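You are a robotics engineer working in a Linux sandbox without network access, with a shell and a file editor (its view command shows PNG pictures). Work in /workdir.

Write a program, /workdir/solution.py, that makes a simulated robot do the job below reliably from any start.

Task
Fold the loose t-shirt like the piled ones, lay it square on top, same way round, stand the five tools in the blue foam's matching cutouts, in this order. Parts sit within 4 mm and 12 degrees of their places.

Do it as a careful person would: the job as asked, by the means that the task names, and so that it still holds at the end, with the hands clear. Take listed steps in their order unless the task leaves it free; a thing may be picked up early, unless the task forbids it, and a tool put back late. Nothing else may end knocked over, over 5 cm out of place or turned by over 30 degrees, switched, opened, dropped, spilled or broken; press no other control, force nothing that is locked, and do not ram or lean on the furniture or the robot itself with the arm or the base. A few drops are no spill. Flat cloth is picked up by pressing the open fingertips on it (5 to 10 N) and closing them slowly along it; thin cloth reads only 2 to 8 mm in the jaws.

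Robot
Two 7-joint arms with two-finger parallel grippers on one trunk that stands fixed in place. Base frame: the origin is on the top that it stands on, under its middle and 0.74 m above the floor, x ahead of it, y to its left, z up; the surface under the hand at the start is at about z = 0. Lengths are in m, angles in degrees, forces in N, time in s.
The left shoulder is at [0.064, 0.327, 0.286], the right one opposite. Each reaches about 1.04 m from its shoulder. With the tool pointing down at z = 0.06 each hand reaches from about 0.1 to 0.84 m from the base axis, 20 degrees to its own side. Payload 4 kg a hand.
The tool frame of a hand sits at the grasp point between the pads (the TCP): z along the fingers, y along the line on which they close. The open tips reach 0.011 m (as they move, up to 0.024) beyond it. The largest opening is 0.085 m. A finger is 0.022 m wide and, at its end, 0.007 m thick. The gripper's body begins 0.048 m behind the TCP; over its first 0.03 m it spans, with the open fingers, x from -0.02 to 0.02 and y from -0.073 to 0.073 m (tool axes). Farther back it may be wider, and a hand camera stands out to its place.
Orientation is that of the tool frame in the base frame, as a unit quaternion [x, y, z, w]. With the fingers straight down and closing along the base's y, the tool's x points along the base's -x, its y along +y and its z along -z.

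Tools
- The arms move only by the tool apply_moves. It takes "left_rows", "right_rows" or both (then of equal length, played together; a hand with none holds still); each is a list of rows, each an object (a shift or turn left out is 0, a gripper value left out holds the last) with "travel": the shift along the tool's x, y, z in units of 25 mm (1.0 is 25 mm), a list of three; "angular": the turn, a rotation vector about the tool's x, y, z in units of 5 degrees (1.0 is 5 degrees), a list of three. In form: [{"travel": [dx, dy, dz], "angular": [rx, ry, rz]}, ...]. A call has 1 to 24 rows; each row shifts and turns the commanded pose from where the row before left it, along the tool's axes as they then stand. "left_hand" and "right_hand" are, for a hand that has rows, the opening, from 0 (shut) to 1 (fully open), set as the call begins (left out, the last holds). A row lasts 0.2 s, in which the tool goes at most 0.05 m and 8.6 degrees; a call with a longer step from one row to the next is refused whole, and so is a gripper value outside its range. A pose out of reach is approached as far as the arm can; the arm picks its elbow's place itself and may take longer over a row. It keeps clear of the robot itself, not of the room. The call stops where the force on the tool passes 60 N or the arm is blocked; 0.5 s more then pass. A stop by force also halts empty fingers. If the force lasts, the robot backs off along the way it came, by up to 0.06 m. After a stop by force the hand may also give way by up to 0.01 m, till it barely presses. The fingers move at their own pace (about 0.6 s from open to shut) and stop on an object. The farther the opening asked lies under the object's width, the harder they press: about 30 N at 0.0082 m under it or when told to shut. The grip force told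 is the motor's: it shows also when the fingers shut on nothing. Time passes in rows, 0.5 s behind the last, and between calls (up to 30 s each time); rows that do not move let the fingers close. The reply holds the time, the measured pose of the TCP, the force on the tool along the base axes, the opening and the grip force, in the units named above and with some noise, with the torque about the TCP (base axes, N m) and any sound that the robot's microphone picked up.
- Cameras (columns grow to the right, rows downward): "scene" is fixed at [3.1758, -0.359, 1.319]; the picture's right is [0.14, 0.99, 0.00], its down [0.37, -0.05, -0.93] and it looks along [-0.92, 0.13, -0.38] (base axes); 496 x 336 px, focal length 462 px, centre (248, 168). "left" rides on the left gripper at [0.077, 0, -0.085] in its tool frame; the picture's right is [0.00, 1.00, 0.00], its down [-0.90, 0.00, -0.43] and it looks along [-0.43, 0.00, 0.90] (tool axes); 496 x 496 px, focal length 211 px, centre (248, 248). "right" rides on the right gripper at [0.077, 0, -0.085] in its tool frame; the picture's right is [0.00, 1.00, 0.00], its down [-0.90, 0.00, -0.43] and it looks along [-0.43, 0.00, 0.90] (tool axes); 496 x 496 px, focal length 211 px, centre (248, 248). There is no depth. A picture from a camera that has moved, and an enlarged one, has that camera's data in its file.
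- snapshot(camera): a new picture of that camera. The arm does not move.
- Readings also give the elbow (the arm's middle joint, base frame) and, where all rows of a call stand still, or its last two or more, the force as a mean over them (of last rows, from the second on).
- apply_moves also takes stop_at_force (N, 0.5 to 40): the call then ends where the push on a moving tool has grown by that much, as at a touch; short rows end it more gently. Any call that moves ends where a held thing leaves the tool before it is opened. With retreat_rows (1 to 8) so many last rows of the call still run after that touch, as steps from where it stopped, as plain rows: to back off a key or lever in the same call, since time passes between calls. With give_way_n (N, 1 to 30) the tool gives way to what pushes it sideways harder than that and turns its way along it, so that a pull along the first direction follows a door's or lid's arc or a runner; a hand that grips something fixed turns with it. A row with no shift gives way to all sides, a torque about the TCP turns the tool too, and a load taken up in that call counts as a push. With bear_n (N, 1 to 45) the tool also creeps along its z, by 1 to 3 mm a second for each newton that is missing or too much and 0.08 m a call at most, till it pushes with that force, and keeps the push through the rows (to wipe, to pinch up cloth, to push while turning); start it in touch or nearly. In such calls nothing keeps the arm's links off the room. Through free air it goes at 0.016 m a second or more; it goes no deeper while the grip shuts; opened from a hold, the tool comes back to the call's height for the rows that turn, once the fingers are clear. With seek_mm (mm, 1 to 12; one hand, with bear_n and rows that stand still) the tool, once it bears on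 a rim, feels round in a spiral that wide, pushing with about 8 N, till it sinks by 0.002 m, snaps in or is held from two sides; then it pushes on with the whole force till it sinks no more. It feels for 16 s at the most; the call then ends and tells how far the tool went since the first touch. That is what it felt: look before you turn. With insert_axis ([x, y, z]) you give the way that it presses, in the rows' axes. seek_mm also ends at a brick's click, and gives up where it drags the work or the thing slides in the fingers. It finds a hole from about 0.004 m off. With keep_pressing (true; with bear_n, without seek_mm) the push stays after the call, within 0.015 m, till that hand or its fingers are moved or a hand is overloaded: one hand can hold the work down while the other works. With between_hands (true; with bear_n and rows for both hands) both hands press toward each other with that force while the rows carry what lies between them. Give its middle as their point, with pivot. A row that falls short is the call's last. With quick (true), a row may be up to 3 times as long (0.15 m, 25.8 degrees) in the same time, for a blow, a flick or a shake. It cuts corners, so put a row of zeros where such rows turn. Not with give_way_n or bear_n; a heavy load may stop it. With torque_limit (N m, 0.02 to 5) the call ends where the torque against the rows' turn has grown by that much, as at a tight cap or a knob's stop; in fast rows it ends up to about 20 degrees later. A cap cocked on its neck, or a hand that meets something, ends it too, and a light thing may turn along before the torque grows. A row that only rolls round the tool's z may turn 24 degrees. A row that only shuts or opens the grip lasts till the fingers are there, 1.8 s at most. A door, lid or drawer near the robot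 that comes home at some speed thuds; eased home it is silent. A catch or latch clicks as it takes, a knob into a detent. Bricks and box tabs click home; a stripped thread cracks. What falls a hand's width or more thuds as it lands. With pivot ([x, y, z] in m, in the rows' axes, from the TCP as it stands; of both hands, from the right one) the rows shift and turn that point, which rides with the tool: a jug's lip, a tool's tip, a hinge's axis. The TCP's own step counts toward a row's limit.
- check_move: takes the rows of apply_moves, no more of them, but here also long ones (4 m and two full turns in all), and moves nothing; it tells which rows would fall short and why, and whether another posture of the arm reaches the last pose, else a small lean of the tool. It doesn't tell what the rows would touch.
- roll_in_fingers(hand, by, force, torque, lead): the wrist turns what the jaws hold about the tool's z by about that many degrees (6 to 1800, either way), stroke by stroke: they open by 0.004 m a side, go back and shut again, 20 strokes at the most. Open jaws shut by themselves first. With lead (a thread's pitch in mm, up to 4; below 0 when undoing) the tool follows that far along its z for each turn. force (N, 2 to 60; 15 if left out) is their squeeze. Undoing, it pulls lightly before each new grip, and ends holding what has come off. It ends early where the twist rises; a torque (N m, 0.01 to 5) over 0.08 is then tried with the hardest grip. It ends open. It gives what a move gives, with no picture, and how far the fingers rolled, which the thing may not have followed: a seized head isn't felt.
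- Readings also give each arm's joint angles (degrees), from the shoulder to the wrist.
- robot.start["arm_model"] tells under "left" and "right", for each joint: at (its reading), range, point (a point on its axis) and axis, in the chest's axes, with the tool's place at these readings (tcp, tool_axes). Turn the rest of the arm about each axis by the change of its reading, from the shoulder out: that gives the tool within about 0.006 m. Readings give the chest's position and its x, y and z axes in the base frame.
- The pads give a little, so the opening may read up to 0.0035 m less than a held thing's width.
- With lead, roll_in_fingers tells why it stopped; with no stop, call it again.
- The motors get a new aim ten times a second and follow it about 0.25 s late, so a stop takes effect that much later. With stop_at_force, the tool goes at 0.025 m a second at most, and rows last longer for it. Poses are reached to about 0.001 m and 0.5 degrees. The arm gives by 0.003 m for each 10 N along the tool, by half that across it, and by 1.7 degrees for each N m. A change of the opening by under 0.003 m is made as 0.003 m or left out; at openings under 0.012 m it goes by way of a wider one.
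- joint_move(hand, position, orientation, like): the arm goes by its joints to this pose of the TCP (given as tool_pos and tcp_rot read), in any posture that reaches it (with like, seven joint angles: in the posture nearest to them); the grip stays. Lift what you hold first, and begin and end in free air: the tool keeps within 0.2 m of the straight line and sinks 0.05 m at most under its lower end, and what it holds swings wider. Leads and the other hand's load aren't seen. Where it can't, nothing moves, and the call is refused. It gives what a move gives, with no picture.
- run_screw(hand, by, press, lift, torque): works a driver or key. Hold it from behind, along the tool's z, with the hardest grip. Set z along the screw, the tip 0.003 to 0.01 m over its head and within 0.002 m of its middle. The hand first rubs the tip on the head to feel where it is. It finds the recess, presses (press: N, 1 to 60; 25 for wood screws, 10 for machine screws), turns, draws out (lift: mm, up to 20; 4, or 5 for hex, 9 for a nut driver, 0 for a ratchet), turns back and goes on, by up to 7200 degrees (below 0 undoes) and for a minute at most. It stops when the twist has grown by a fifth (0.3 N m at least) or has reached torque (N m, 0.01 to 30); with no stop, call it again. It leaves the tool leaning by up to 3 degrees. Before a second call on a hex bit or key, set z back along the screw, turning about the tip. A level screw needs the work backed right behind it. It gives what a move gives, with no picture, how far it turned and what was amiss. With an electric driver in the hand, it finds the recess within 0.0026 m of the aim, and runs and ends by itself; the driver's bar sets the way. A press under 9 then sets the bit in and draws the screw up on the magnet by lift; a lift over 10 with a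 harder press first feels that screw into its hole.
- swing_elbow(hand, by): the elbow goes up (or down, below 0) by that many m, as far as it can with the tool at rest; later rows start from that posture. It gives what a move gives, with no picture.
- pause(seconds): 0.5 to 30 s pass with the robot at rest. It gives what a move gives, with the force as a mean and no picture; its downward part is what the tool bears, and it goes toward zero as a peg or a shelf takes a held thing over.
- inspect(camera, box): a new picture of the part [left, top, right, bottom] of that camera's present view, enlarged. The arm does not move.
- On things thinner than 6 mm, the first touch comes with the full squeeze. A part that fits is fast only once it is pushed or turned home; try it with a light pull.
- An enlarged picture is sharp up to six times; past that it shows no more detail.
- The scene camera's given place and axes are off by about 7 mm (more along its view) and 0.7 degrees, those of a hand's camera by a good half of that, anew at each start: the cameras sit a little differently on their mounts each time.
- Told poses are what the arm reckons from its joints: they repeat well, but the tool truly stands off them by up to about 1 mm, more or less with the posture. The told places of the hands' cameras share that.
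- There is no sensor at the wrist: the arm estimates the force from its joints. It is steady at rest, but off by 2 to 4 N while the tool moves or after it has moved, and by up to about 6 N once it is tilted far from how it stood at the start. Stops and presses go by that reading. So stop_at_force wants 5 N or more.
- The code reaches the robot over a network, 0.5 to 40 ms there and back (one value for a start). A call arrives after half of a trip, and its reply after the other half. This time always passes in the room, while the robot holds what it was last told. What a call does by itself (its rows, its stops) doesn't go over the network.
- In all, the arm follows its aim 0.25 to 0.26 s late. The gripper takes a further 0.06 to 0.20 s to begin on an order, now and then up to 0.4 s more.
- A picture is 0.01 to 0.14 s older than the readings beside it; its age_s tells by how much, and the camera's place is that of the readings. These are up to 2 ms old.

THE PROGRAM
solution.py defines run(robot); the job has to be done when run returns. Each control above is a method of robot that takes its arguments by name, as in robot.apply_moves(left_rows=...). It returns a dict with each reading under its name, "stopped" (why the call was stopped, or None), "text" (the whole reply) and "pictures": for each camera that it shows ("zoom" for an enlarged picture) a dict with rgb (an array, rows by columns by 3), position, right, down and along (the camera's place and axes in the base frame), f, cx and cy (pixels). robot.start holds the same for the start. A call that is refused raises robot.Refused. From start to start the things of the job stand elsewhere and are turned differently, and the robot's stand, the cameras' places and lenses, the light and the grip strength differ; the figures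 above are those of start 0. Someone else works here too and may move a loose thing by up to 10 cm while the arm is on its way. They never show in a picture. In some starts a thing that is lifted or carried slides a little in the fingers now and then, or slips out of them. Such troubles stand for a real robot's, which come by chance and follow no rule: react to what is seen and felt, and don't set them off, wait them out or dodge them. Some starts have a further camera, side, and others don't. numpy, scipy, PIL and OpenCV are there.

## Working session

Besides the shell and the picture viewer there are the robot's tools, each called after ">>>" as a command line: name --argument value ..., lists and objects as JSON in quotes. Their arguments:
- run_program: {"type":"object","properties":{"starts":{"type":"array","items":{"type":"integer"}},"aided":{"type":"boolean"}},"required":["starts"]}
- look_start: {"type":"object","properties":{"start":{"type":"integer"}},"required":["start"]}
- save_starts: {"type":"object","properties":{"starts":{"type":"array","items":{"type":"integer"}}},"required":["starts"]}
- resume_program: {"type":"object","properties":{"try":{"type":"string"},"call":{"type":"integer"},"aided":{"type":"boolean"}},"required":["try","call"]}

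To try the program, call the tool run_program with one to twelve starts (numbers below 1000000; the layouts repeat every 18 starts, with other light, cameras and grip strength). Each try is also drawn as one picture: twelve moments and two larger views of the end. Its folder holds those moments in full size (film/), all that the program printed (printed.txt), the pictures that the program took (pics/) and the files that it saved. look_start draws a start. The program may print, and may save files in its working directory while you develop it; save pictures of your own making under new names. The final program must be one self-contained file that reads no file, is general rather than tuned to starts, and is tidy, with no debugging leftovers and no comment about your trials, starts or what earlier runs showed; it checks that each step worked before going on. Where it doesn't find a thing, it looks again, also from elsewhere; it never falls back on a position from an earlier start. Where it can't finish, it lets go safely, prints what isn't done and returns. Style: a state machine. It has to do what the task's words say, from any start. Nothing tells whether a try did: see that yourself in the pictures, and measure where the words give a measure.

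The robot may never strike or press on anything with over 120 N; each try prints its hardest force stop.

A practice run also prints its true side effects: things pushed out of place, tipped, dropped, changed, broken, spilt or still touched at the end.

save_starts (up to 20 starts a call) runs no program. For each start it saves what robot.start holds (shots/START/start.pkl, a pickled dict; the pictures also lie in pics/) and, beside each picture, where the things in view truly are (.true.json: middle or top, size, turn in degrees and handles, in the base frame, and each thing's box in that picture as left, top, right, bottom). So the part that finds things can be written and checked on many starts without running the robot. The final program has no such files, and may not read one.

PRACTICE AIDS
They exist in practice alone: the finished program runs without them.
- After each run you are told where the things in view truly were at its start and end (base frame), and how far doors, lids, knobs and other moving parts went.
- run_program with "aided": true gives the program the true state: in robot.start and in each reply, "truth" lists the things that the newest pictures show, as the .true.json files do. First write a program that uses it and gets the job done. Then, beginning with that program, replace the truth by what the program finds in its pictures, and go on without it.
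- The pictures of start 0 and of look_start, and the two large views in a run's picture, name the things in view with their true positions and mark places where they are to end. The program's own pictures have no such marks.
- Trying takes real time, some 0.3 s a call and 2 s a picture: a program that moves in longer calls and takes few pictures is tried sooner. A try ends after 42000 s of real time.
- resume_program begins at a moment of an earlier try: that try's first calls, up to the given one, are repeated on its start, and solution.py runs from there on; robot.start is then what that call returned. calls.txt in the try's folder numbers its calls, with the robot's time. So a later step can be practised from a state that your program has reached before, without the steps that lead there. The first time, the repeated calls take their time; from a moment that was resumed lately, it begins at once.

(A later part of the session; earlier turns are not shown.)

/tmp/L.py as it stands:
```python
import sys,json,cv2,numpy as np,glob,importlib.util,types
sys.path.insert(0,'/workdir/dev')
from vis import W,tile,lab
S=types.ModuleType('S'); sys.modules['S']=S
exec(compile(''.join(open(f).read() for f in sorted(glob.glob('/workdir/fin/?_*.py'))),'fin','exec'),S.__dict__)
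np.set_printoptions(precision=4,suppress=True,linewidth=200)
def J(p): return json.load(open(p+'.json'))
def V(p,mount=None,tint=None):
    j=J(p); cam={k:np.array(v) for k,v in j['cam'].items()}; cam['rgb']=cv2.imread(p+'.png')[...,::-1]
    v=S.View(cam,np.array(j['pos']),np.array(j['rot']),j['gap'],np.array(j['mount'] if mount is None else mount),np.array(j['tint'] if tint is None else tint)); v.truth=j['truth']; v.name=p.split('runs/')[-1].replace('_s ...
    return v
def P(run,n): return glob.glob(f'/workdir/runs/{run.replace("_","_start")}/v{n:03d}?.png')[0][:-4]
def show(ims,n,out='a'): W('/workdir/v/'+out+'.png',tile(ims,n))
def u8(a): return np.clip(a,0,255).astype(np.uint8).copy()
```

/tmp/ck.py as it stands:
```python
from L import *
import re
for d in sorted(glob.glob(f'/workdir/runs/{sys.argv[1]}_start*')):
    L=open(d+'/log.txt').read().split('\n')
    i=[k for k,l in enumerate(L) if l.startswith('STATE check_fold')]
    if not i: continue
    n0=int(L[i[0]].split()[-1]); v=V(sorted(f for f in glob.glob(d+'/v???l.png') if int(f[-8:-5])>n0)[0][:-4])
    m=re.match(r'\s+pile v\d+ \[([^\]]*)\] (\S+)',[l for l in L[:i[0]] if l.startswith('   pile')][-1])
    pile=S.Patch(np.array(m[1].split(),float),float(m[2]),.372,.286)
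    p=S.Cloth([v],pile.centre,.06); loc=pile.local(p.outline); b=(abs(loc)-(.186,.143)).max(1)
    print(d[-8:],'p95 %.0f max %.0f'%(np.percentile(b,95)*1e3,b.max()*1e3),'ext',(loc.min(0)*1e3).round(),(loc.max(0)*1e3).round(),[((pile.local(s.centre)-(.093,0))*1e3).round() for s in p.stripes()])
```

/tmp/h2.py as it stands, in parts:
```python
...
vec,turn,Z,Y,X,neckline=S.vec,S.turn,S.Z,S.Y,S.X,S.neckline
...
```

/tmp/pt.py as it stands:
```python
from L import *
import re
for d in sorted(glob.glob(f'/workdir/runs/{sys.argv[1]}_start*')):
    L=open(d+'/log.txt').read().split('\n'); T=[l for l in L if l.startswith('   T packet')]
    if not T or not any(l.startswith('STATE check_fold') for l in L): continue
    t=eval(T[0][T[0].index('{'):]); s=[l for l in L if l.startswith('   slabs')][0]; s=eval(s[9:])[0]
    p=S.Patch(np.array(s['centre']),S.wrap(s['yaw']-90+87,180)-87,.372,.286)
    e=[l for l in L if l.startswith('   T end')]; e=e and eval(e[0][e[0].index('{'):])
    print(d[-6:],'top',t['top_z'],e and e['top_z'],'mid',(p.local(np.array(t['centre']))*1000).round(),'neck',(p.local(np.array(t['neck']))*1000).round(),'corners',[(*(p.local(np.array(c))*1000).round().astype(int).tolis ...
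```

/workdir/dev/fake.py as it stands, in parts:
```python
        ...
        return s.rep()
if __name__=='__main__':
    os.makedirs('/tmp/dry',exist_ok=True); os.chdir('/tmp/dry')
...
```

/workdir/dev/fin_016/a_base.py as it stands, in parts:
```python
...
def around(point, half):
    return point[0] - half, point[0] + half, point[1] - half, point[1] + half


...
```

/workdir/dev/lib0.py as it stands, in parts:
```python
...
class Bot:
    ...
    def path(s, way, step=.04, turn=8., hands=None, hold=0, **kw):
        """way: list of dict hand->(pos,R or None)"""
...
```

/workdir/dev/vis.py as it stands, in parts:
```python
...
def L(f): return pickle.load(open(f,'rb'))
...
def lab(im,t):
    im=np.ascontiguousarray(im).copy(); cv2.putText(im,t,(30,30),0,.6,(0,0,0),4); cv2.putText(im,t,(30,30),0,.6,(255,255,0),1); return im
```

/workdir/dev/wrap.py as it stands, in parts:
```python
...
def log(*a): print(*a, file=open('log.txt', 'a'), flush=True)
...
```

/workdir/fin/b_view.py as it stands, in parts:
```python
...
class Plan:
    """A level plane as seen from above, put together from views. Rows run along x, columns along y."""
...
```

```bash
cd /workdir; for s in 0 1 2 6 8 10 11 12 16 17 61; do echo == $s $(grep "^VAR" runs/017_start$s/log.txt) $(grep "T packet" runs/017_start$s/log.txt | grep -o "'top_z': [0-9.]*"); grep "   PAT" runs/017_start$s/log.txt; done; python3 /tmp/pt.py 017; python3 /tmp/ck.py 017; cd /tmp; python3 pk.py 4 017_0 017_1 017_2 017_6 017_8 017_10 017_11 017_12 017_16 017_17 017_61
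```

```text
== 0 VAR 30 0 'top_z': 0.1
   PAT (0.165, 0.115, 0, 0, 10, None) z 0.0433 top 0.088
   PAT (0.13, 0.12, 0, 0, 10, None) z 0.0473 top 0.085
   PAT (0.165, 0.08, 0, 0, 10, None) z 0.0422 top 0.085
== 1 VAR 35 0 'top_z': 0.096
   PAT (0.165, 0.115, 0, 0, 10, None) z 0.0426 top 0.096
   PAT (0.13, 0.12, 0, 0, 10, None) z 0.0452 top 0.089
   PAT (0.165, 0.08, 0, 0, 10, None) z 0.0451 top 0.088
== 2 VAR 30 1 'top_z': 0.096
== 6 VAR 35 1 'top_z': 0.091
   PAT (0.14, 0.125, 0.05, 90, 15, None) z 0.0413 top 0.086
   PAT (0.06, 0.125, 0.05, 90, 15, None) z 0.0412 top 0.085
   PAT (0.165, 0.09, 0.05, 0, 15, None) z 0.0446 top 0.08
== 8 VAR 30 2 'top_z': 0.095
   PAT (0.17, 0.135, 0, 0, 10, None) z 0.0479 top 0.094
   PAT (0.13, 0.135, 0, 0, 10, None) z 0.0474 top 0.091
   PAT (0.165, 0.115, 0, 0, 20, None) z 0.0418 top 0.091
== 10 VAR 35 2 'top_z': 0.095
   PAT (0.17, 0.135, 0, 0, 10, None) z 0.0431 top 0.095
   PAT (0.13, 0.135, 0, 0, 10, None) z 0.0433 top 0.095
   PAT (0.165, 0.115, 0, 0, 20, None) z 0.0366 top 0.095
== 11 VAR 30 3 'top_z': 0.083
   PAT (0.165, 0.09, 0, 0, 6, (0, 0.045)) z 0.0549 top 0.084
   PAT (0.12, 0.09, 0, 0, 6, (0, 0.045)) z 0.0551 top 0.09
   PAT (0.12, 0.12, 0, 0, 6, (0.055, 0)) z 0.0549 top 0.087
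== 12 VAR 35 3 'top_z': 0.1
   PAT (0.165, 0.09, 0, 0, 6, (0, 0.045)) z 0.0559 top 0.082
   PAT (0.12, 0.09, 0, 0, 6, (0, 0.045)) z 0.0557 top 0.079
   PAT (0.12, 0.12, 0, 0, 6, (0.055, 0)) z 0.052 top 0.083
== 16 VAR 35 1 'top_z': 0.109
   PAT (0.14, 0.125, 0.05, 90, 15, None) z 0.0444 top 0.093
   PAT (0.06, 0.125, 0.05, 90, 15, None) z 0.0425 top 0.093
   PAT (0.165, 0.09, 0.05, 0, 15, None) z 0.0369 top 0.094
== 17 VAR 30 2 'top_z': 0.098
   PAT (0.17, 0.135, 0, 0, 10, None) z 0.0458 top 0.098
   PAT (0.13, 0.135, 0, 0, 10, None) z 0.0425 top 0.097
   PAT (0.165, 0.115, 0, 0, 20, None) z 0.0421 top 0.079
== 61 VAR 35 3 'top_z': 0.102
   PAT (0.165, 0.09, 0, 0, 6, (0, 0.045)) z 0.0537 top 0.087
   PAT (0.12, 0.09, 0, 0, 6, (0, 0.045)) z 0.0568 top 0.084
   PAT (0.12, 0.12, 0, 0, 6, (0.055, 0)) z 0.0539 top 0.087
start0 top 0.1 0.085 mid [14. -7.] neck [-152.   -0.] corners [(-156, -136, 67), (154, -138, 58), (156, 149, 52), (-139, 140, 53)]
start1 top 0.096 0.088 mid [5. 3.] neck [-163.   -8.] corners [(-145, -137, 63), (165, -126, 69), (123, 143, 44), (-148, 141, 60)]
tart10 top 0.095 0.095 mid [ 3. -3.] neck [-164.  -17.] corners [(-150, -153, 63), (152, -143, 61), (128, 130, 48), (-160, 135, 54)]
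tart11 top 0.083 0.087 mid [18. -4.] neck [-161.    8.] corners [(-154, -128, 72), (159, -138, 53), (194, 108, 76), (-152, 132, 58)]
tart12 top 0.1 0.087 mid [16. -0.] neck [-160.    8.] corners [(-144, -146, 63), (167, -131, 61), (181, 103, 79), (-148, 143, 53)]
tart16 top 0.109 0.095 mid [ 18. -11.] neck [-159.    1.] corners [(-146, -147, 55), (161, -140, 60), (152, 116, 46), (-145, 141, 49)]
tart17 top 0.098 0.08 mid [12. -6.] neck [-168.   -4.] corners [(-157, -145, 58), (165, -136, 62), (152, 122, 68), (-156, 140, 50)]
start2 top 0.096 0.087 mid [14. -6.] neck [-162.    8.] corners [(-152, -147, 55), (162, -138, 70), (138, 144, 81), (-146, 139, 51)]
start6 top 0.091 0.082 mid [12.  0.] neck [-163.    5.] corners [(-155, -135, 67), (149, -138, 68), (157, 128, 43), (-153, 141, 63)]
tart61 top 0.102 0.086 mid [18. -1.] neck [-152.    4.] corners [(-143, -143, 67), (152, -134, 51), (161, 118, 48), (-142, 144, 59)]
start8 top 0.095 [] mid [15.  1.] neck [-150.   -4.] corners [(-143, -143, 60), (162, -134, 61), (159, 144, 43), (-142, 140, 59)]
7_start0 p95 18 max 19 ext [-169. -162.] [177. 153.] [array([-11., -15.])]
7_start1 p95 -1 max 3 ext [-179. -146.] [170. 143.] [array([ -9., -16.])]
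_start10 p95 8 max 14 ext [-177. -157.] [176. 144.] [array([-14., -15.])]
_start11 p95 6 max 16 ext [-173. -149.] [202. 146.] [array([-10.,  -4.])]
_start12 p95 7 max 13 ext [-172. -151.] [199. 144.] [array([-6., -3.])]
_start16 p95 10 max 13 ext [-172. -156.] [177. 132.] []
_start17 p95 3 max 5 ext [-178. -148.] [190. 136.] [array([-8., -6.])]
7_start2 p95 9 max 11 ext [-173. -154.] [183. 146.] [array([ -8., -11.])]
7_start6 p95 8 max 17 ext [-174. -152.] [203. 143.] [array([-14.,  -8.])]
_start61 p95 9 max 15 ext [-167. -156.] [201. 148.] [array([-4., -4.])]
7_start8 p95 3 max 6 ext [-166. -149.] [179. 147.] [array([-4., -8.])]
```

View /workdir/v/a.png

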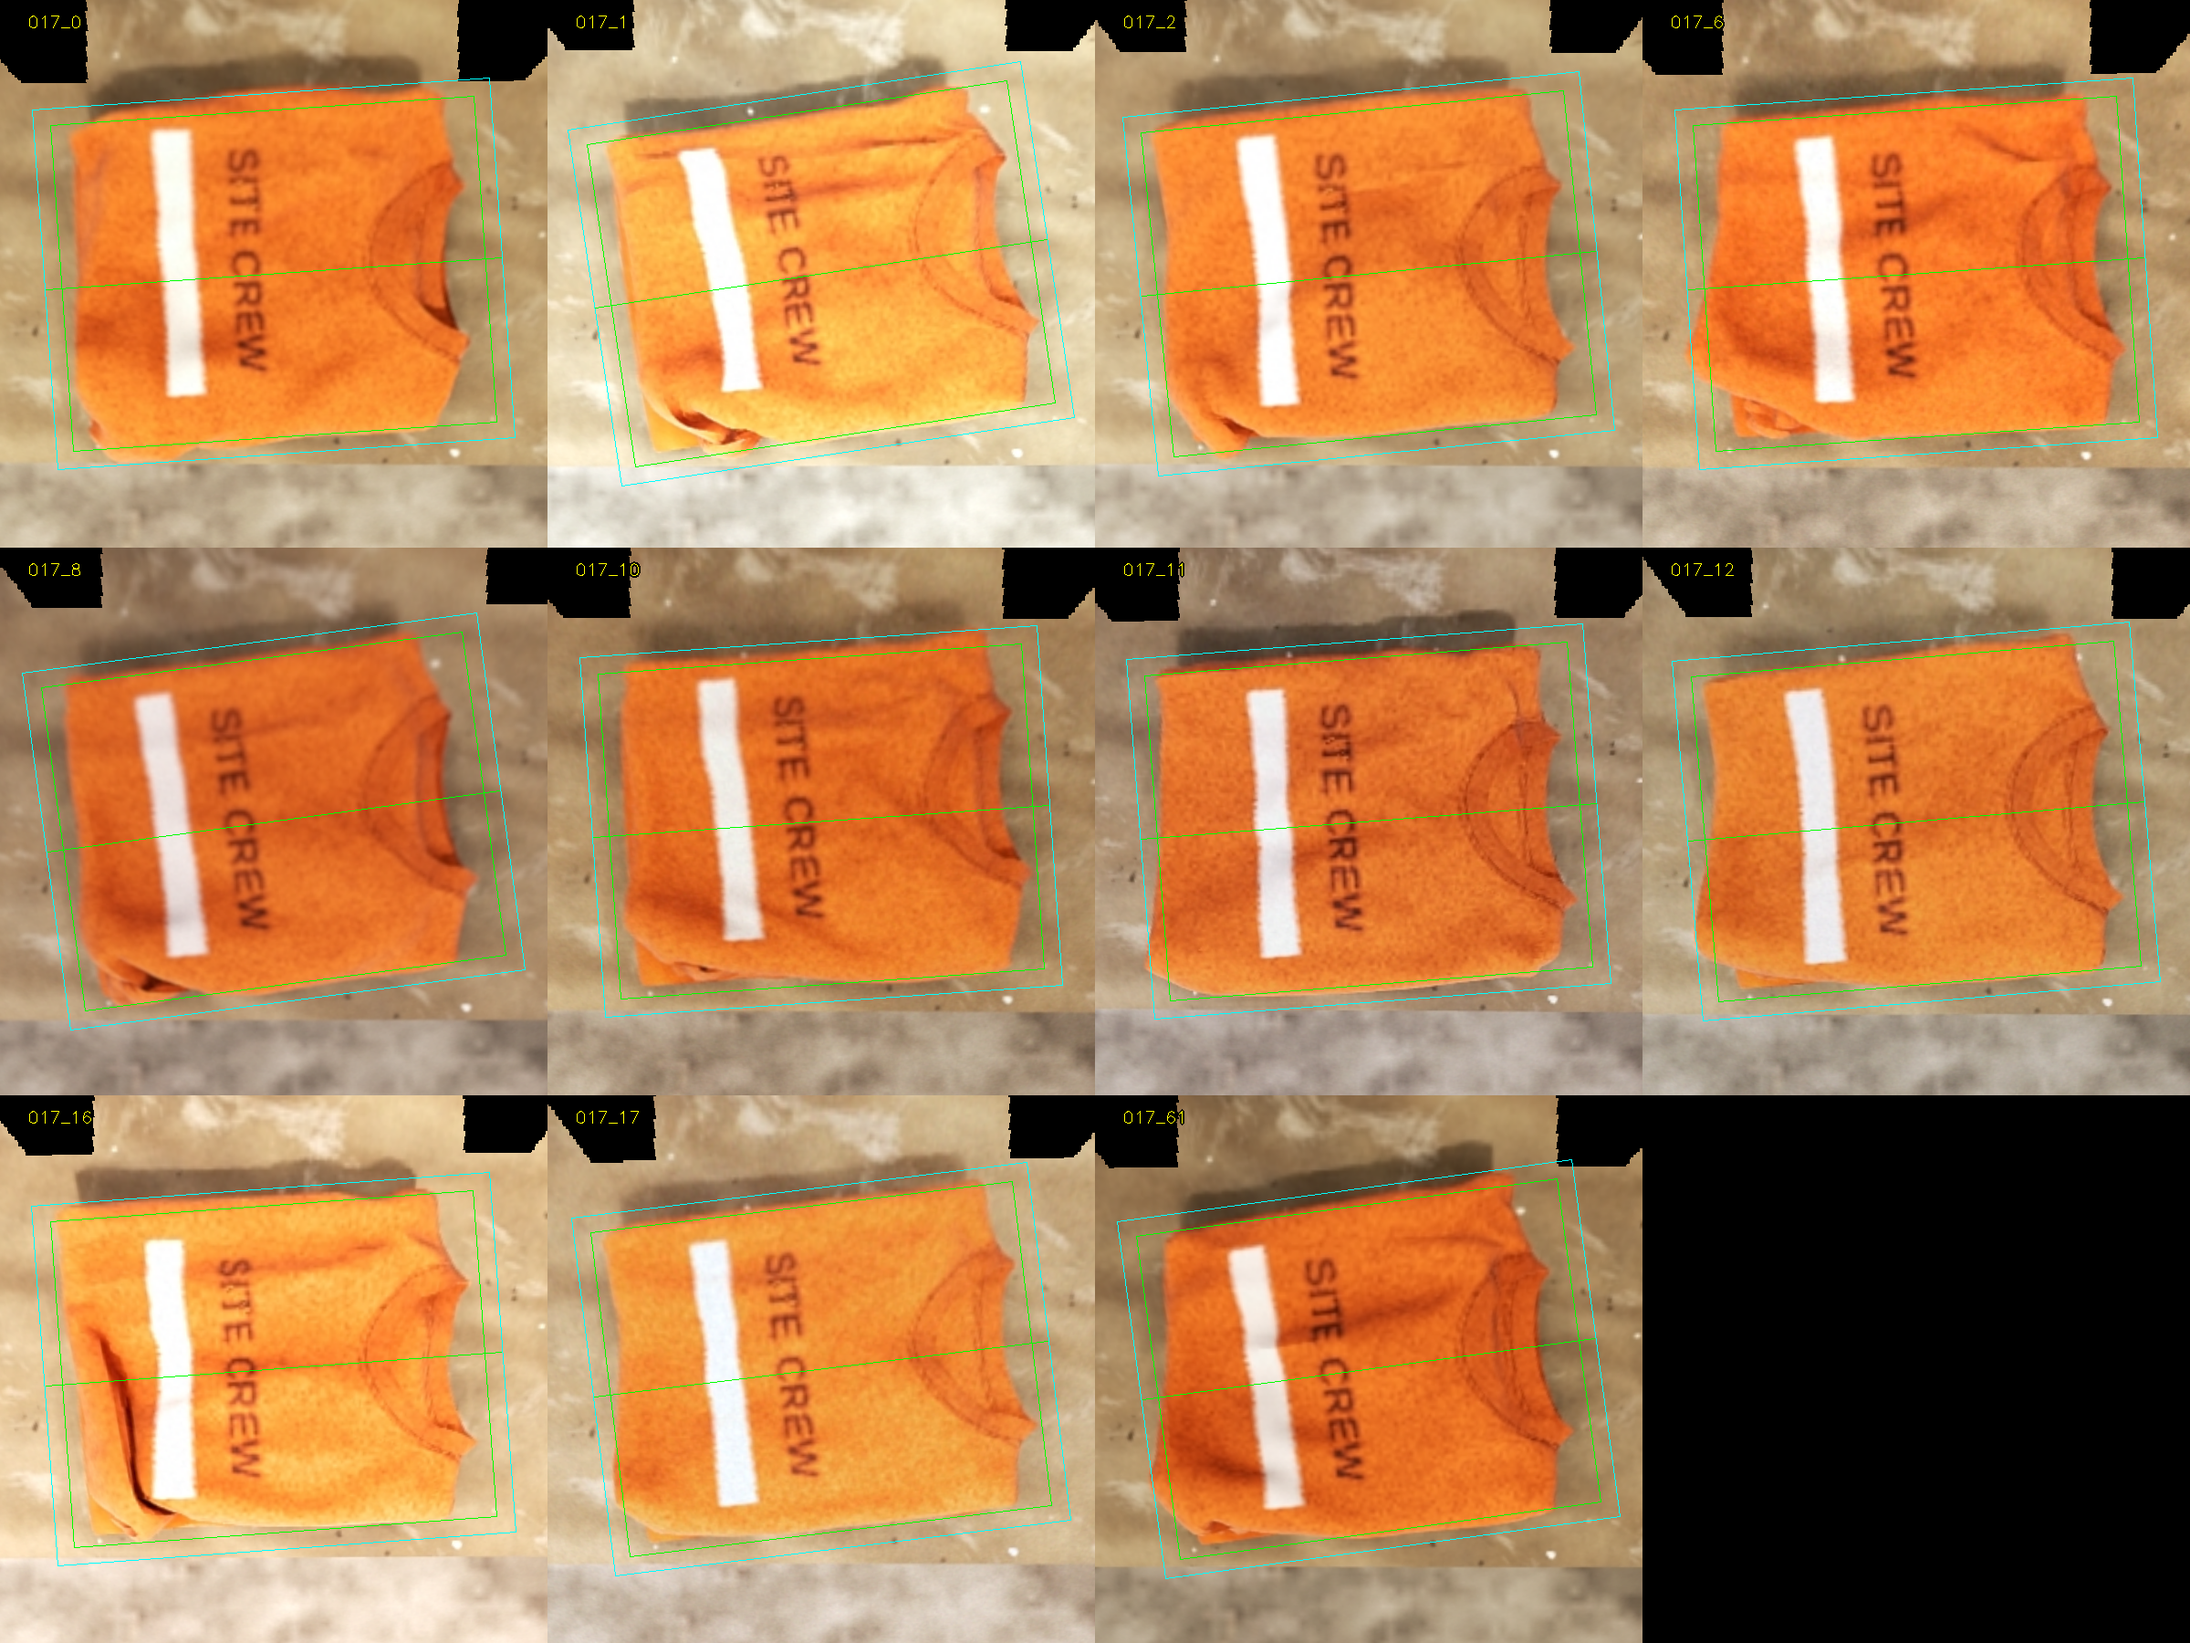

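```bash
cd /tmp; cat > pk2.py <<'E'
from L import *
import re
def packet(run,cell=.0009):
    d=f'/workdir/runs/{run.replace("_","_start")}'; L=open(d+'/log.txt').read().split('\n')
    i=[k for k,l in enumerate(L) if l.startswith('   topview')]
    if not i: return None
    v=V(P(run,int(L[i[-1]].split()[1][1:])))
    pl=[l for l in L[:i[0]] if l.startswith('   pile')][-1]
    m=re.match(r'\s+pile v\d+ \[([^\]]*)\] (\S+)',pl); c=np.array(m[1].split(),float); yaw=float(m[2])
    plan=S.Plan([v],S.around(c,.23),.055,cell); im=u8(plan.rgb); R=S.turn(S.Z*yaw)
    for e,col in ((0,(0,255,0)),(.015,(0,255,255))):
        pts=np.array([c+R@S.vec(a*(.186+e),b*(.143+e)) for a,b in ((1,1),(1,-1),(-1,-1),(-1,1))])
        cv2.polylines(im,[((pts-plan.origin)[:,1::-1]/cell).astype(np.int32)],True,col,1)
    return lab(im,run)
if __name__=='__main__':
    show([p for p in map(packet,sys.argv[2:]) if p is not None],int(sys.argv[1]))
E
python3 pk2.py 4 017_0 017_1 017_2 017_6 017_8 017_10 017_11 017_12 017_16 017_17 017_61; cp /workdir/v/a.png /workdir/v/b.png
cat > ob2.py <<'E'
from L import *
import os
ims=[]
for run in sys.argv[1:]:
    d=f'/workdir/runs/{run.replace("_","_start")}/'
    for w in ('wo','wp'):
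        if os.path.exists(d+w+'.png'): ims.append(lab(cv2.resize(cv2.imread(d+w+'.png')[...,::-1],(496,340)),run+w))
show(ims,4)
E
python3 ob2.py 017_0 017_1 017_2 017_6 017_8 017_10 017_11 017_12 017_16 017_17 017_61; grep -A14 "T packet" /workdir/runs/017_start2/log.txt | cut -c1-250
```

```text
   T packet {'centre': [0.416, 0.452, 0.053], 'corners': [[0.258, 0.603, 0.055], [0.3, 0.291, 0.07], [0.578, 0.345, 0.081], [0.543, 0.627, 0.051]], 'top_z': 0.096, 'own_corners': [[0.337, 0.558, 0.052], [0.42, 0.564, 0.041], [0.372, 0.498, 0.045], [0
   slabs [{'name': 'folded crew t-shirt', 'centre': [0.42, 0.467, 0.029], 'size': [0.286, 0.372, 0.02], 'yaw': 6.0, 'tilt': 0, 'foot_top_z': [0.02, 0.039]}, {'name': 'folded crew t-shirt', 'centre': [0.418, 0.478, 0.009], 'size': [0.286, 0.372, 0.02]
[292] apply t=508.7 real=8473  | l [0.5584 0.3421 0.1298] f6 g50.4 F[-0.7, 1.6, -1.1] gf0.1 q[ 6 34 12 89 -8 58  3] 
[293] apply t=510.0 real=8498  | l [0.5587 0.3418 0.0554] f6 g50.4 F[0.1, 2.2, 0.6] gf0.0 q[  5  40  11  94 -10  46   4] 
[294] apply t=512.1 real=8573 {'bear_n': 15} | l [0.5599 0.3447 0.043 ] f6 g50.8 F[-0.6, 5.7, 9.2] gf2.3 q[  6  42  11  94 -10  45   4] 
[295] apply t=513.0 real=8601  | l [0.5585 0.3415 0.0588] f6 g50.0 F[-1.1, 1.5, -1.2] gf0.0 q[  5  40  11  94 -10  47   4] stopped in row 2 (left hand): the held thing left the tool; the commanded pose is now the measured one
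[296] apply t=514.6 real=8637  | l [0.5585 0.3417 0.1495] f6 g50.0 F[-0.8, 1.6, 0.3] gf0.0 q[ 6 33 12 88 -8 61  2] 
[297] apply t=516.5 real=8641  | l [0.5403 0.4793 0.1405] f6 g85.0 F[1.4, 2.2, -0.5] gf0.2 q[-10  34  12  88  -8  59  18] 
   oblique v298
[299] apply t=520.3 real=8650  | l [0.4401 0.2716 0.1402] f-84 g85.0 F[-0.7, 2.0, -0.4] gf0.1 q[ -2  21 -14 110   7  49  68] 
   oblique v300
   T patted {'centre': [0.416, 0.452, 0.052], 'corners': [[0.258, 0.603, 0.056], [0.301, 0.291, 0.07], [0.58, 0.348, 0.059], [0.543, 0.627, 0.051]], 'top_z': 0.087, 'own_corners': [[0.337, 0.557, 0.052], [0.42, 0.563, 0.041], [0.372, 0.498, 0.045], [
   slabs [{'name': 'folded crew t-shirt', 'centre': [0.42, 0.467, 0.029], 'size': [0.286, 0.372, 0.02], 'yaw': 6.0, 'tilt': 0, 'foot_top_z': [0.02, 0.039]}, {'name': 'folded crew t-shirt', 'centre': [0.418, 0.478, 0.009], 'size': [0.286, 0.372, 0.02]
[301] apply t=523.3 real=8657  | l [0.4209 0.469  0.339 ] f-0 g85.0 F[-0.9, 1.3, -0.3] gf0.1 q[-16  10   7  85  -2  85  23] 
   topview v302
```

View /workdir/v/b.png

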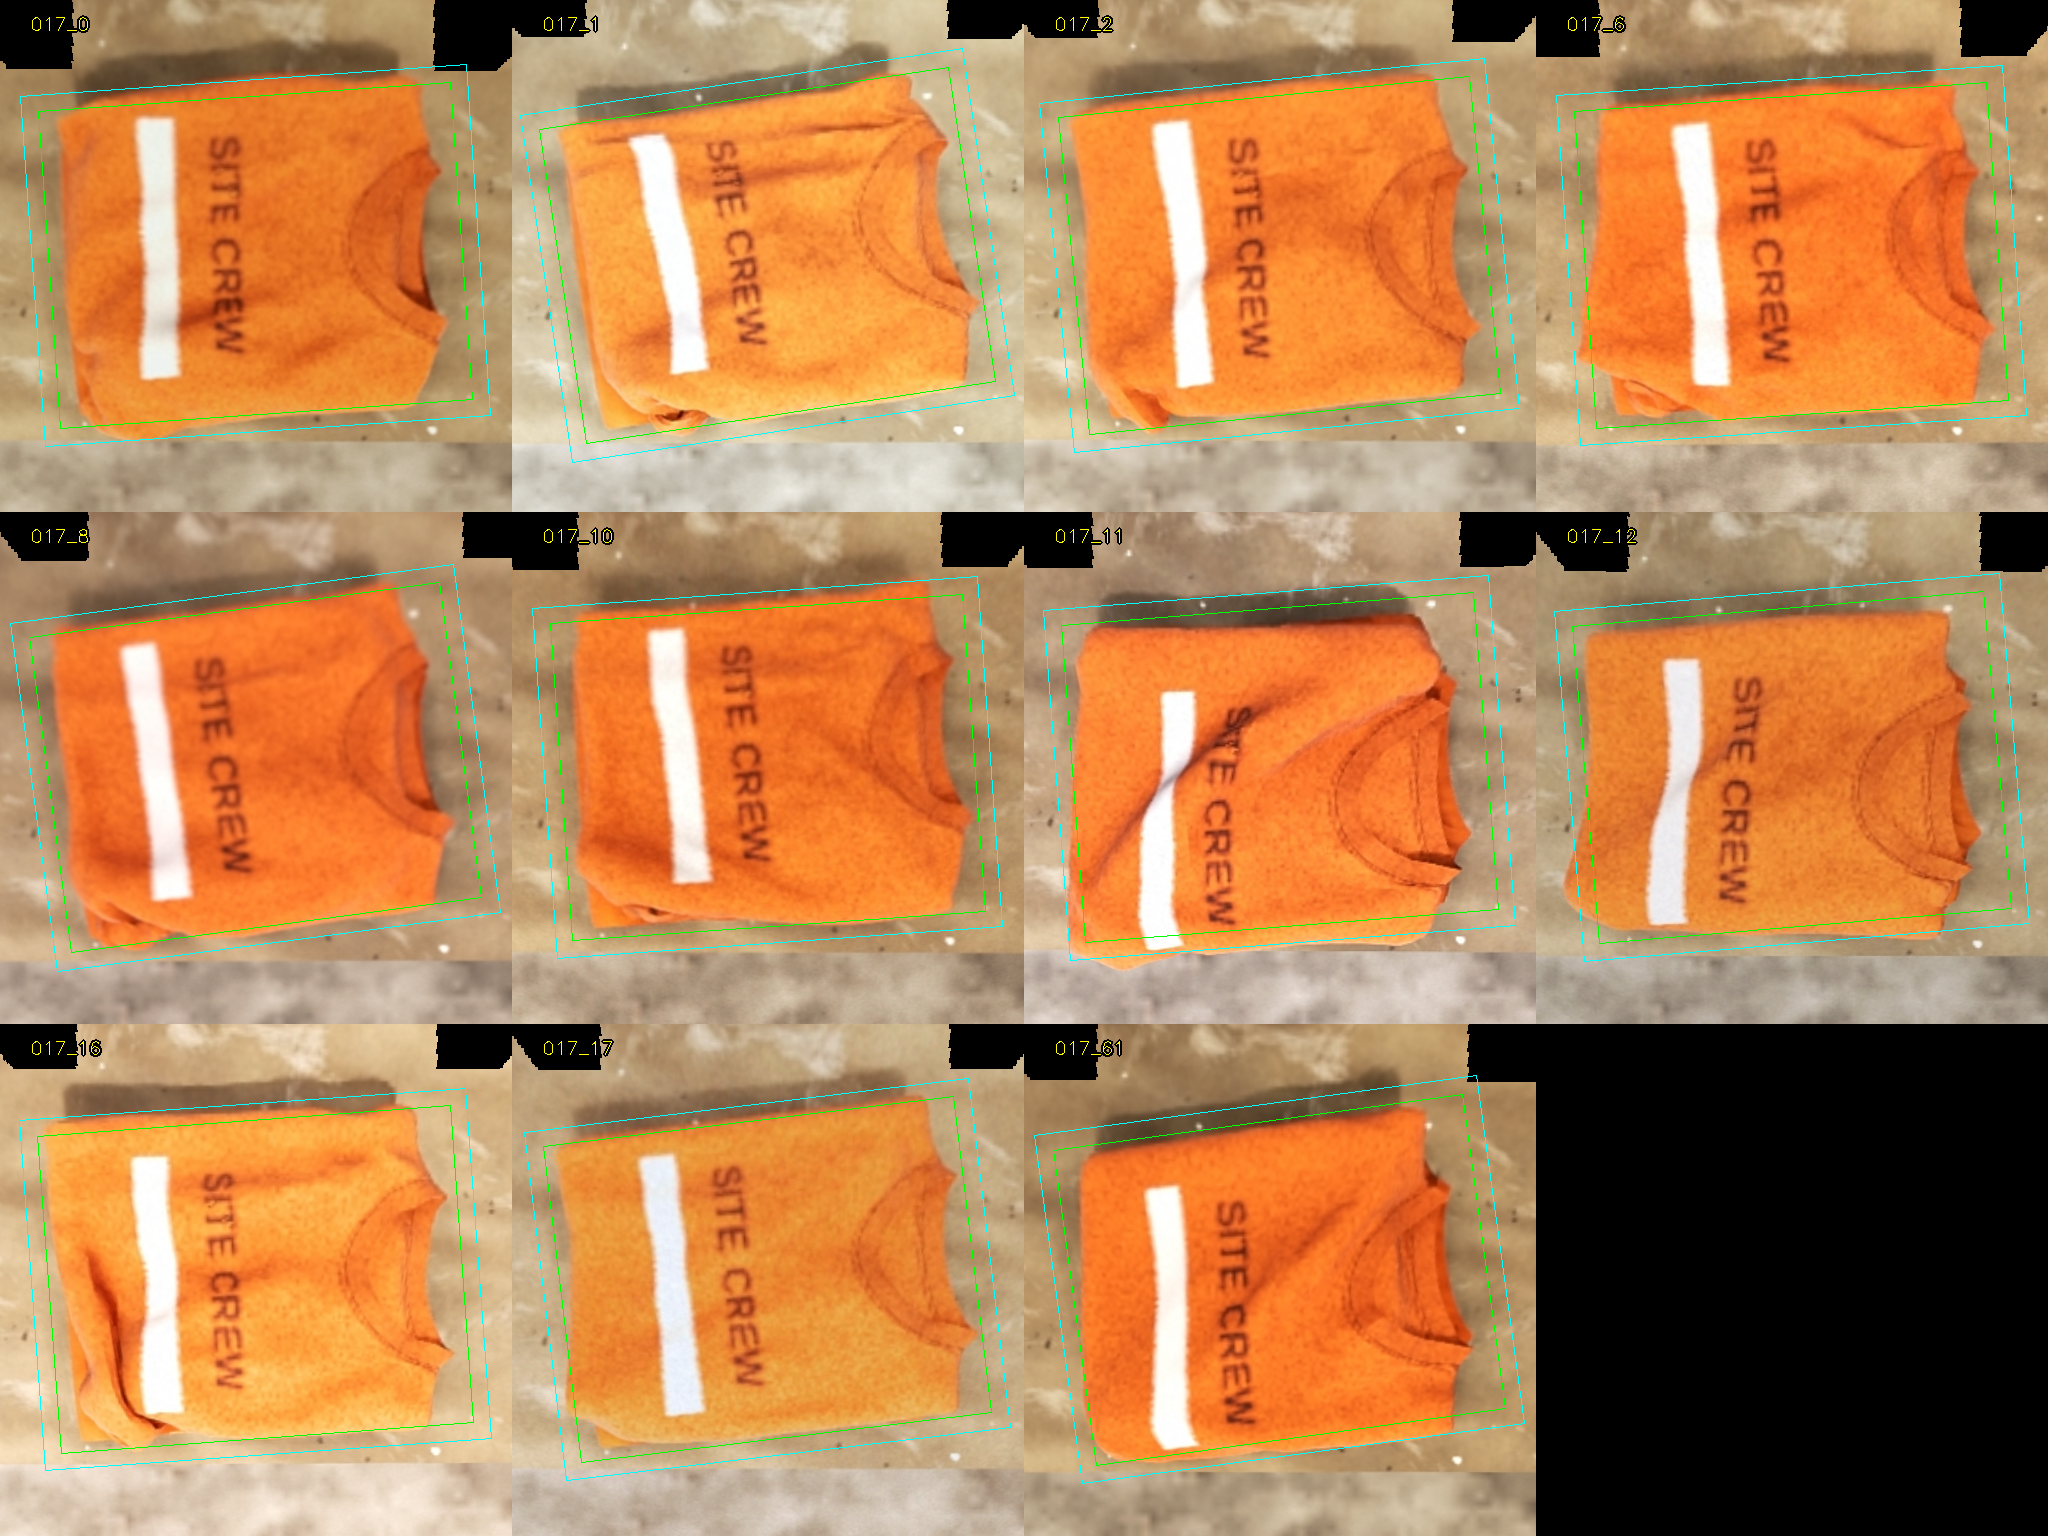

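View /workdir/v/a.png

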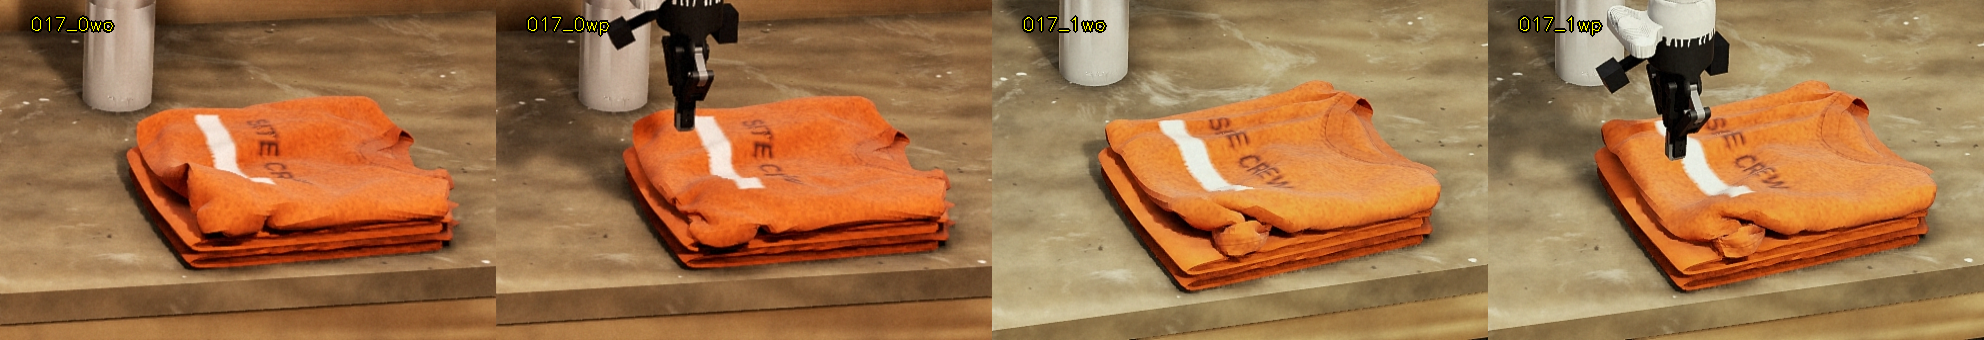

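```bash
cd /tmp; cat > wv.py <<'E'
from L import *
ims=[]
for run in sys.argv[1:]:
    d=f'/workdir/runs/{run.replace("_","_start")}/'
    for f in sorted(glob.glob(d+'w[01]*.png')): ims.append(lab(cv2.resize(cv2.imread(f)[...,::-1],(640,435)),run+f[-7:-4]))
show(ims,3)
E
ls /workdir/runs/017_start*/w0*.png | tr '\n' ' '; python3 wv.py 017_0 017_1 016_0 016_13
```

```text
/workdir/runs/017_start0/w08.png /workdir/runs/017_start0/w09.png /workdir/runs/017_start1/w08.png /workdir/runs/017_start1/w09.png 
```

View /workdir/v/a.png

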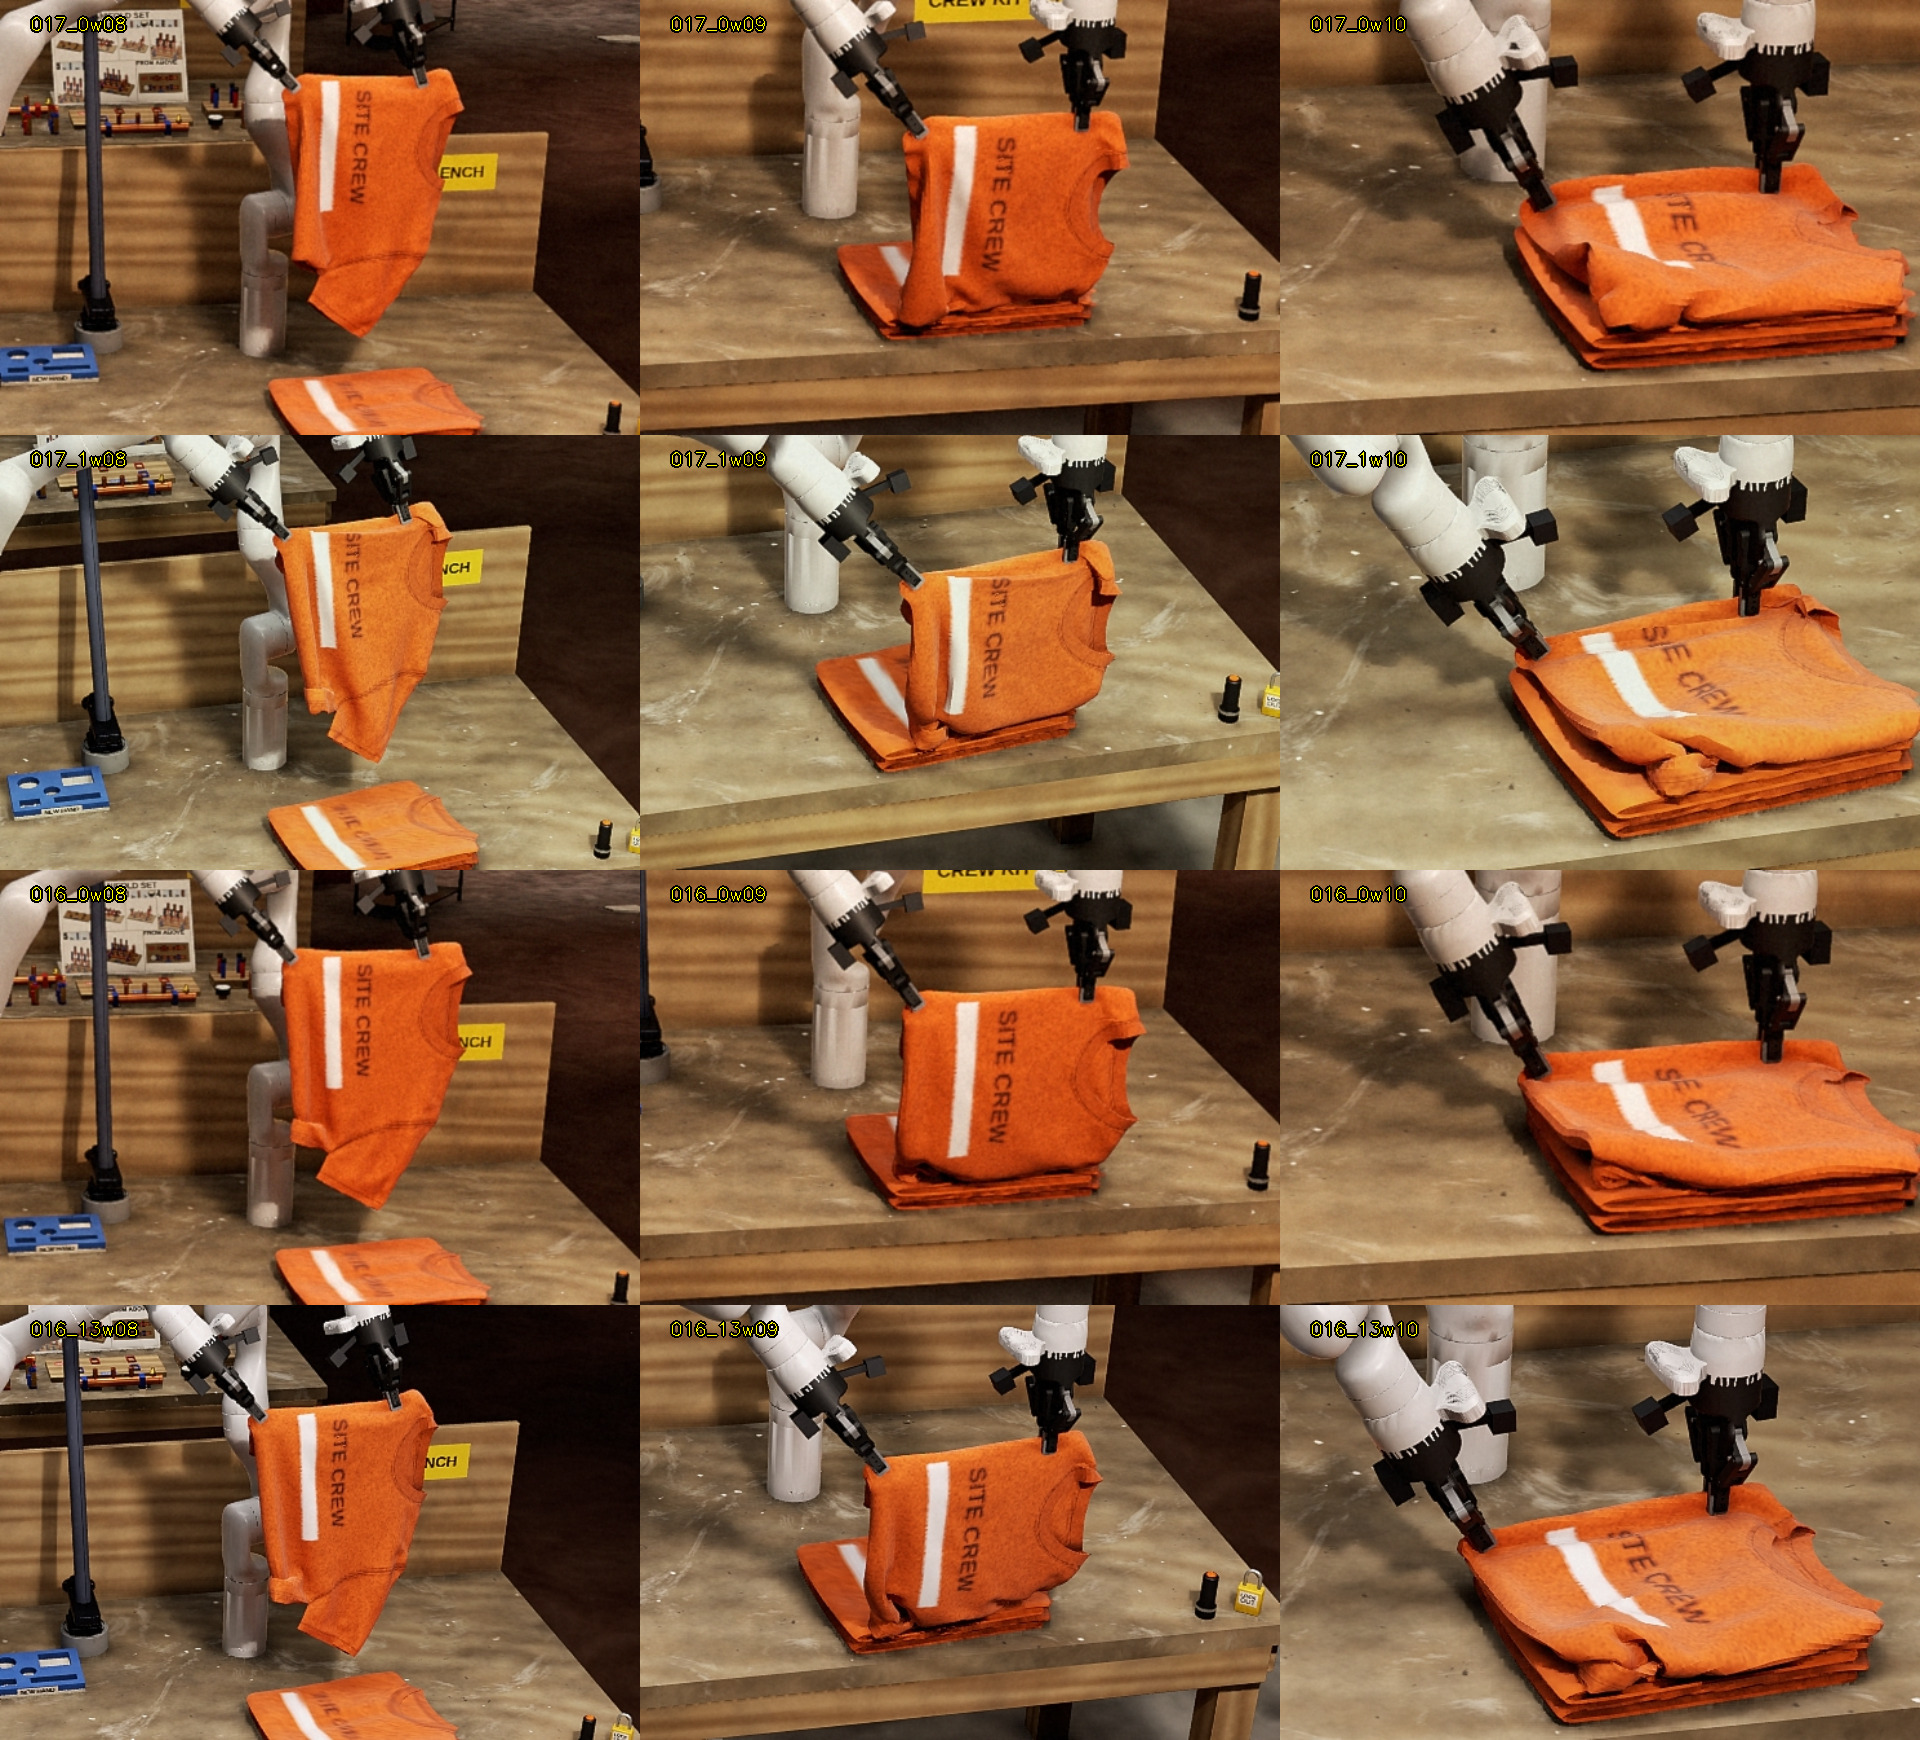

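```bash
cd /workdir; grep -n -A200 "STATE stand_tools" runs/017_start15/log.txt | grep -n -B9 -A22 -m1 "fell short" | cut -c1-250; cd /tmp; python3 - <<'E'
from L import *
show([lab(u8(V(P('017_15',n)).rgb),str(n)) for n in (55,90,100)],3)
E
```

```text
88-228-   spot penlight v266 None ('err', None, None, 'tilt', 0)
89-229-[267] joint t=303.5 real=1030  | r [ 0.4272 -0.0198  0.25  ] f40 g85.2 F[0.1, 1.1, 0.2] gf0.1 q[40 25  0 80  0 75  0] 
90-230-[268] apply t=304.2 real=1033  | r [ 0.4273 -0.0198  0.25  ] f40 g85.2 F[0.1, 1.1, 0.2] gf0.1 q[40 25  0 80  0 75  0] 
91-231-[271] apply t=307.0 real=1043  | r [ 0.1886 -0.0248  0.25  ] f67 g85.2 F[0.2, 0.3, 0.1] gf0.2 q[ 54   6 -14 106   2  68  -2] 
92-232-   spot penlight v273 (array([0.1724, 0.1481, 0.0155]), 'q', np.float64(0.52), array([-1.,  0.,  0.])) ('err', array([-288.6, -329.9,  -20.5]), np.float64(-79.6), 'tilt', 0)
93-233-[274] apply t=310.0 real=1055  | r [0.1784 0.1287 0.1402] f107 g85.2 F[0.7, -0.4, 0.3] gf0.2 q[ 62  32 -21  93  14  57  19] 
94-234-   spot penlight v276 (array([0.1593, 0.1797, 0.0155]), 'q', np.float64(0.51), array([-1.,  0.,  0.])) ('err', array([-301.7, -298.3,  -20.5]), np.float64(-74.7), 'tilt', 0)
95-235-[277] apply t=317.5 real=1081  | l [0.2177 0.2711 0.1246] f-48 g45.1 F[2.4, 1.4, 0.7] gf0.1 q[-24  41 -91 136  42  71 -48] 
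96-236-   TEXT ['left hand out of reach, approached as far as the arm can: row 11 (row 11: the arm would meet the other arm; short by 0.039 m and 7.0 degrees)']
97:237-SETBACK stand_tools a hand fell short of its way
98-238-[278] apply t=318.4 real=1083  | l [0.2178 0.2711 0.1246] f-48 g53.3 F[2.4, 1.3, 0.6] gf0.1 q[-24  41 -91 136  42  71 -48] 
99-239-[279] apply t=319.4 real=1086  | l [0.2177 0.2714 0.1495] f-48 g53.3 F[2.0, 1.7, -0.2] gf0.1 q[ -48   45 -110  137   40   72  -38] 
100-240:STATE stand_tools call 279
101-241-SETBACK stand_tools joint_move was refused: it found no way there; nothing moved
102-242:STATE stand_tools call 280
103-243-[281] joint t=324.9 real=1104  | l [0.4202 0.5602 0.2804] f20 g53.3 F[-1.0, 0.8, -1.1] gf0.1 q[-33  17  -1  87   0  76  13] 
104-244-[282] apply t=326.2 real=1108  | l [0.4201 0.5601 0.2802] f20 g85.2 F[-0.6, 0.4, -1.8] gf0.1 q[-33  17  -1  87   0  76  12] 
105-245-[283] joint t=330.0 real=1120  | r [ 0.5103 -0.3598  0.1501] f-3 g85.2 F[-0.5, 0.8, 0.2] gf0.0 q[-3 27  1 97 -1 56  2] 
106-246-[284] apply t=331.5 real=1125  | r [ 0.5103 -0.3589  0.1395] f-3 g85.2 F[0.8, 0.8, 0.0] gf0.1 q[-3 28  1 98 -1 54  2] 
107-247-   spot level v286 (array([ 0.5289, -0.3591,  0.017 ]), 'q', np.float64(0.87), 'stands') ('err', array([-0.1,  0.9,  0. ]), np.float64(-0.3), 'tilt', 0)
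108-248-[287] apply t=335.1 real=1139  | r [ 0.2747 -0.1364  0.1989] f42 g85.2 F[1.2, 0.1, 1.7] gf0.1 q[ 23   4 -20 119   2  56  -2] 
109-249-   foam [ 0.31   -0.1045  0.    ] -90.0 {'tape': array([ 0.278 , -0.0593]), 'level': array([ 0.355 , -0.0693]), 'padlock': array([ 0.355 , -0.1649]), 'penlight': array([ 0.3181, -0.1164]), 'jar': array([ 0.2758, -0.1595])} ([0.31, -0.105, 0.0
110-250-[291] apply t=337.8 real=1150  | r [ 0.5097 -0.3584  0.1407] f-3 g85.2 F[1.0, 1.5, -1.4] gf0.1 q[-2 28  2 98 -1 54  2] 
111-251-   spot level v293 (array([ 0.5289, -0.3595,  0.017 ]), 'q', np.float64(0.87), 'stands') ('err', array([-0.1,  0.5,  0. ]), np.float64(-0.3), 'tilt', 0)
112-252-[294] apply t=340.9 real=1161  | r [ 0.5281 -0.3591  0.0474] f-3 g31.7 F[0.1, 1.5, -0.1] gf0.1 q[ -3  38   1 100  -1  42   1] 
113-253-[295] apply t=342.6 real=1166 {'stop_at_force': 8} | r [ 0.5278 -0.3595  0.0186] f-3 g31.9 F[0.8, 0.2, -0.2] gf0.1 q[ -3  41   1 101  -1  37   1] 
114-254-[296] apply t=343.7 real=1171  | r [ 0.5278 -0.3595  0.0187] f-3 g18.0 F[0.7, 0.1, -0.1] gf19.6 q[ -3  41   1 101  -1  37   1] 
115-255-[297] apply t=348.7 real=1192  | r [ 0.3555 -0.0692  0.1027] f90 g18.0 F[1.0, -0.2, -1.7] gf19.9 q[ 22  28 -26 111  17  44  32] 
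116-256-   foam moved? v298 False
117-257-[299] apply t=349.6 real=1198  | r [ 0.3545 -0.0697  0.1021] f90 g18.0 F[-0.4, 1.6, -1.7] gf19.4 q[ 22  28 -26 111  17  44  32] 
118-258-[300] apply t=354.8 real=1221 {'stop_at_force': 7} | r [ 0.3557 -0.0693  0.0266] f90 g18.0 F[1.0, 1.1, 0.0] gf20.2 q[ 27  36 -20 115  23  32  26] stopped in row 22 (right hand): the force on the tool changed by as much as was asked; the comma
119-259-   touch 0.0076
```

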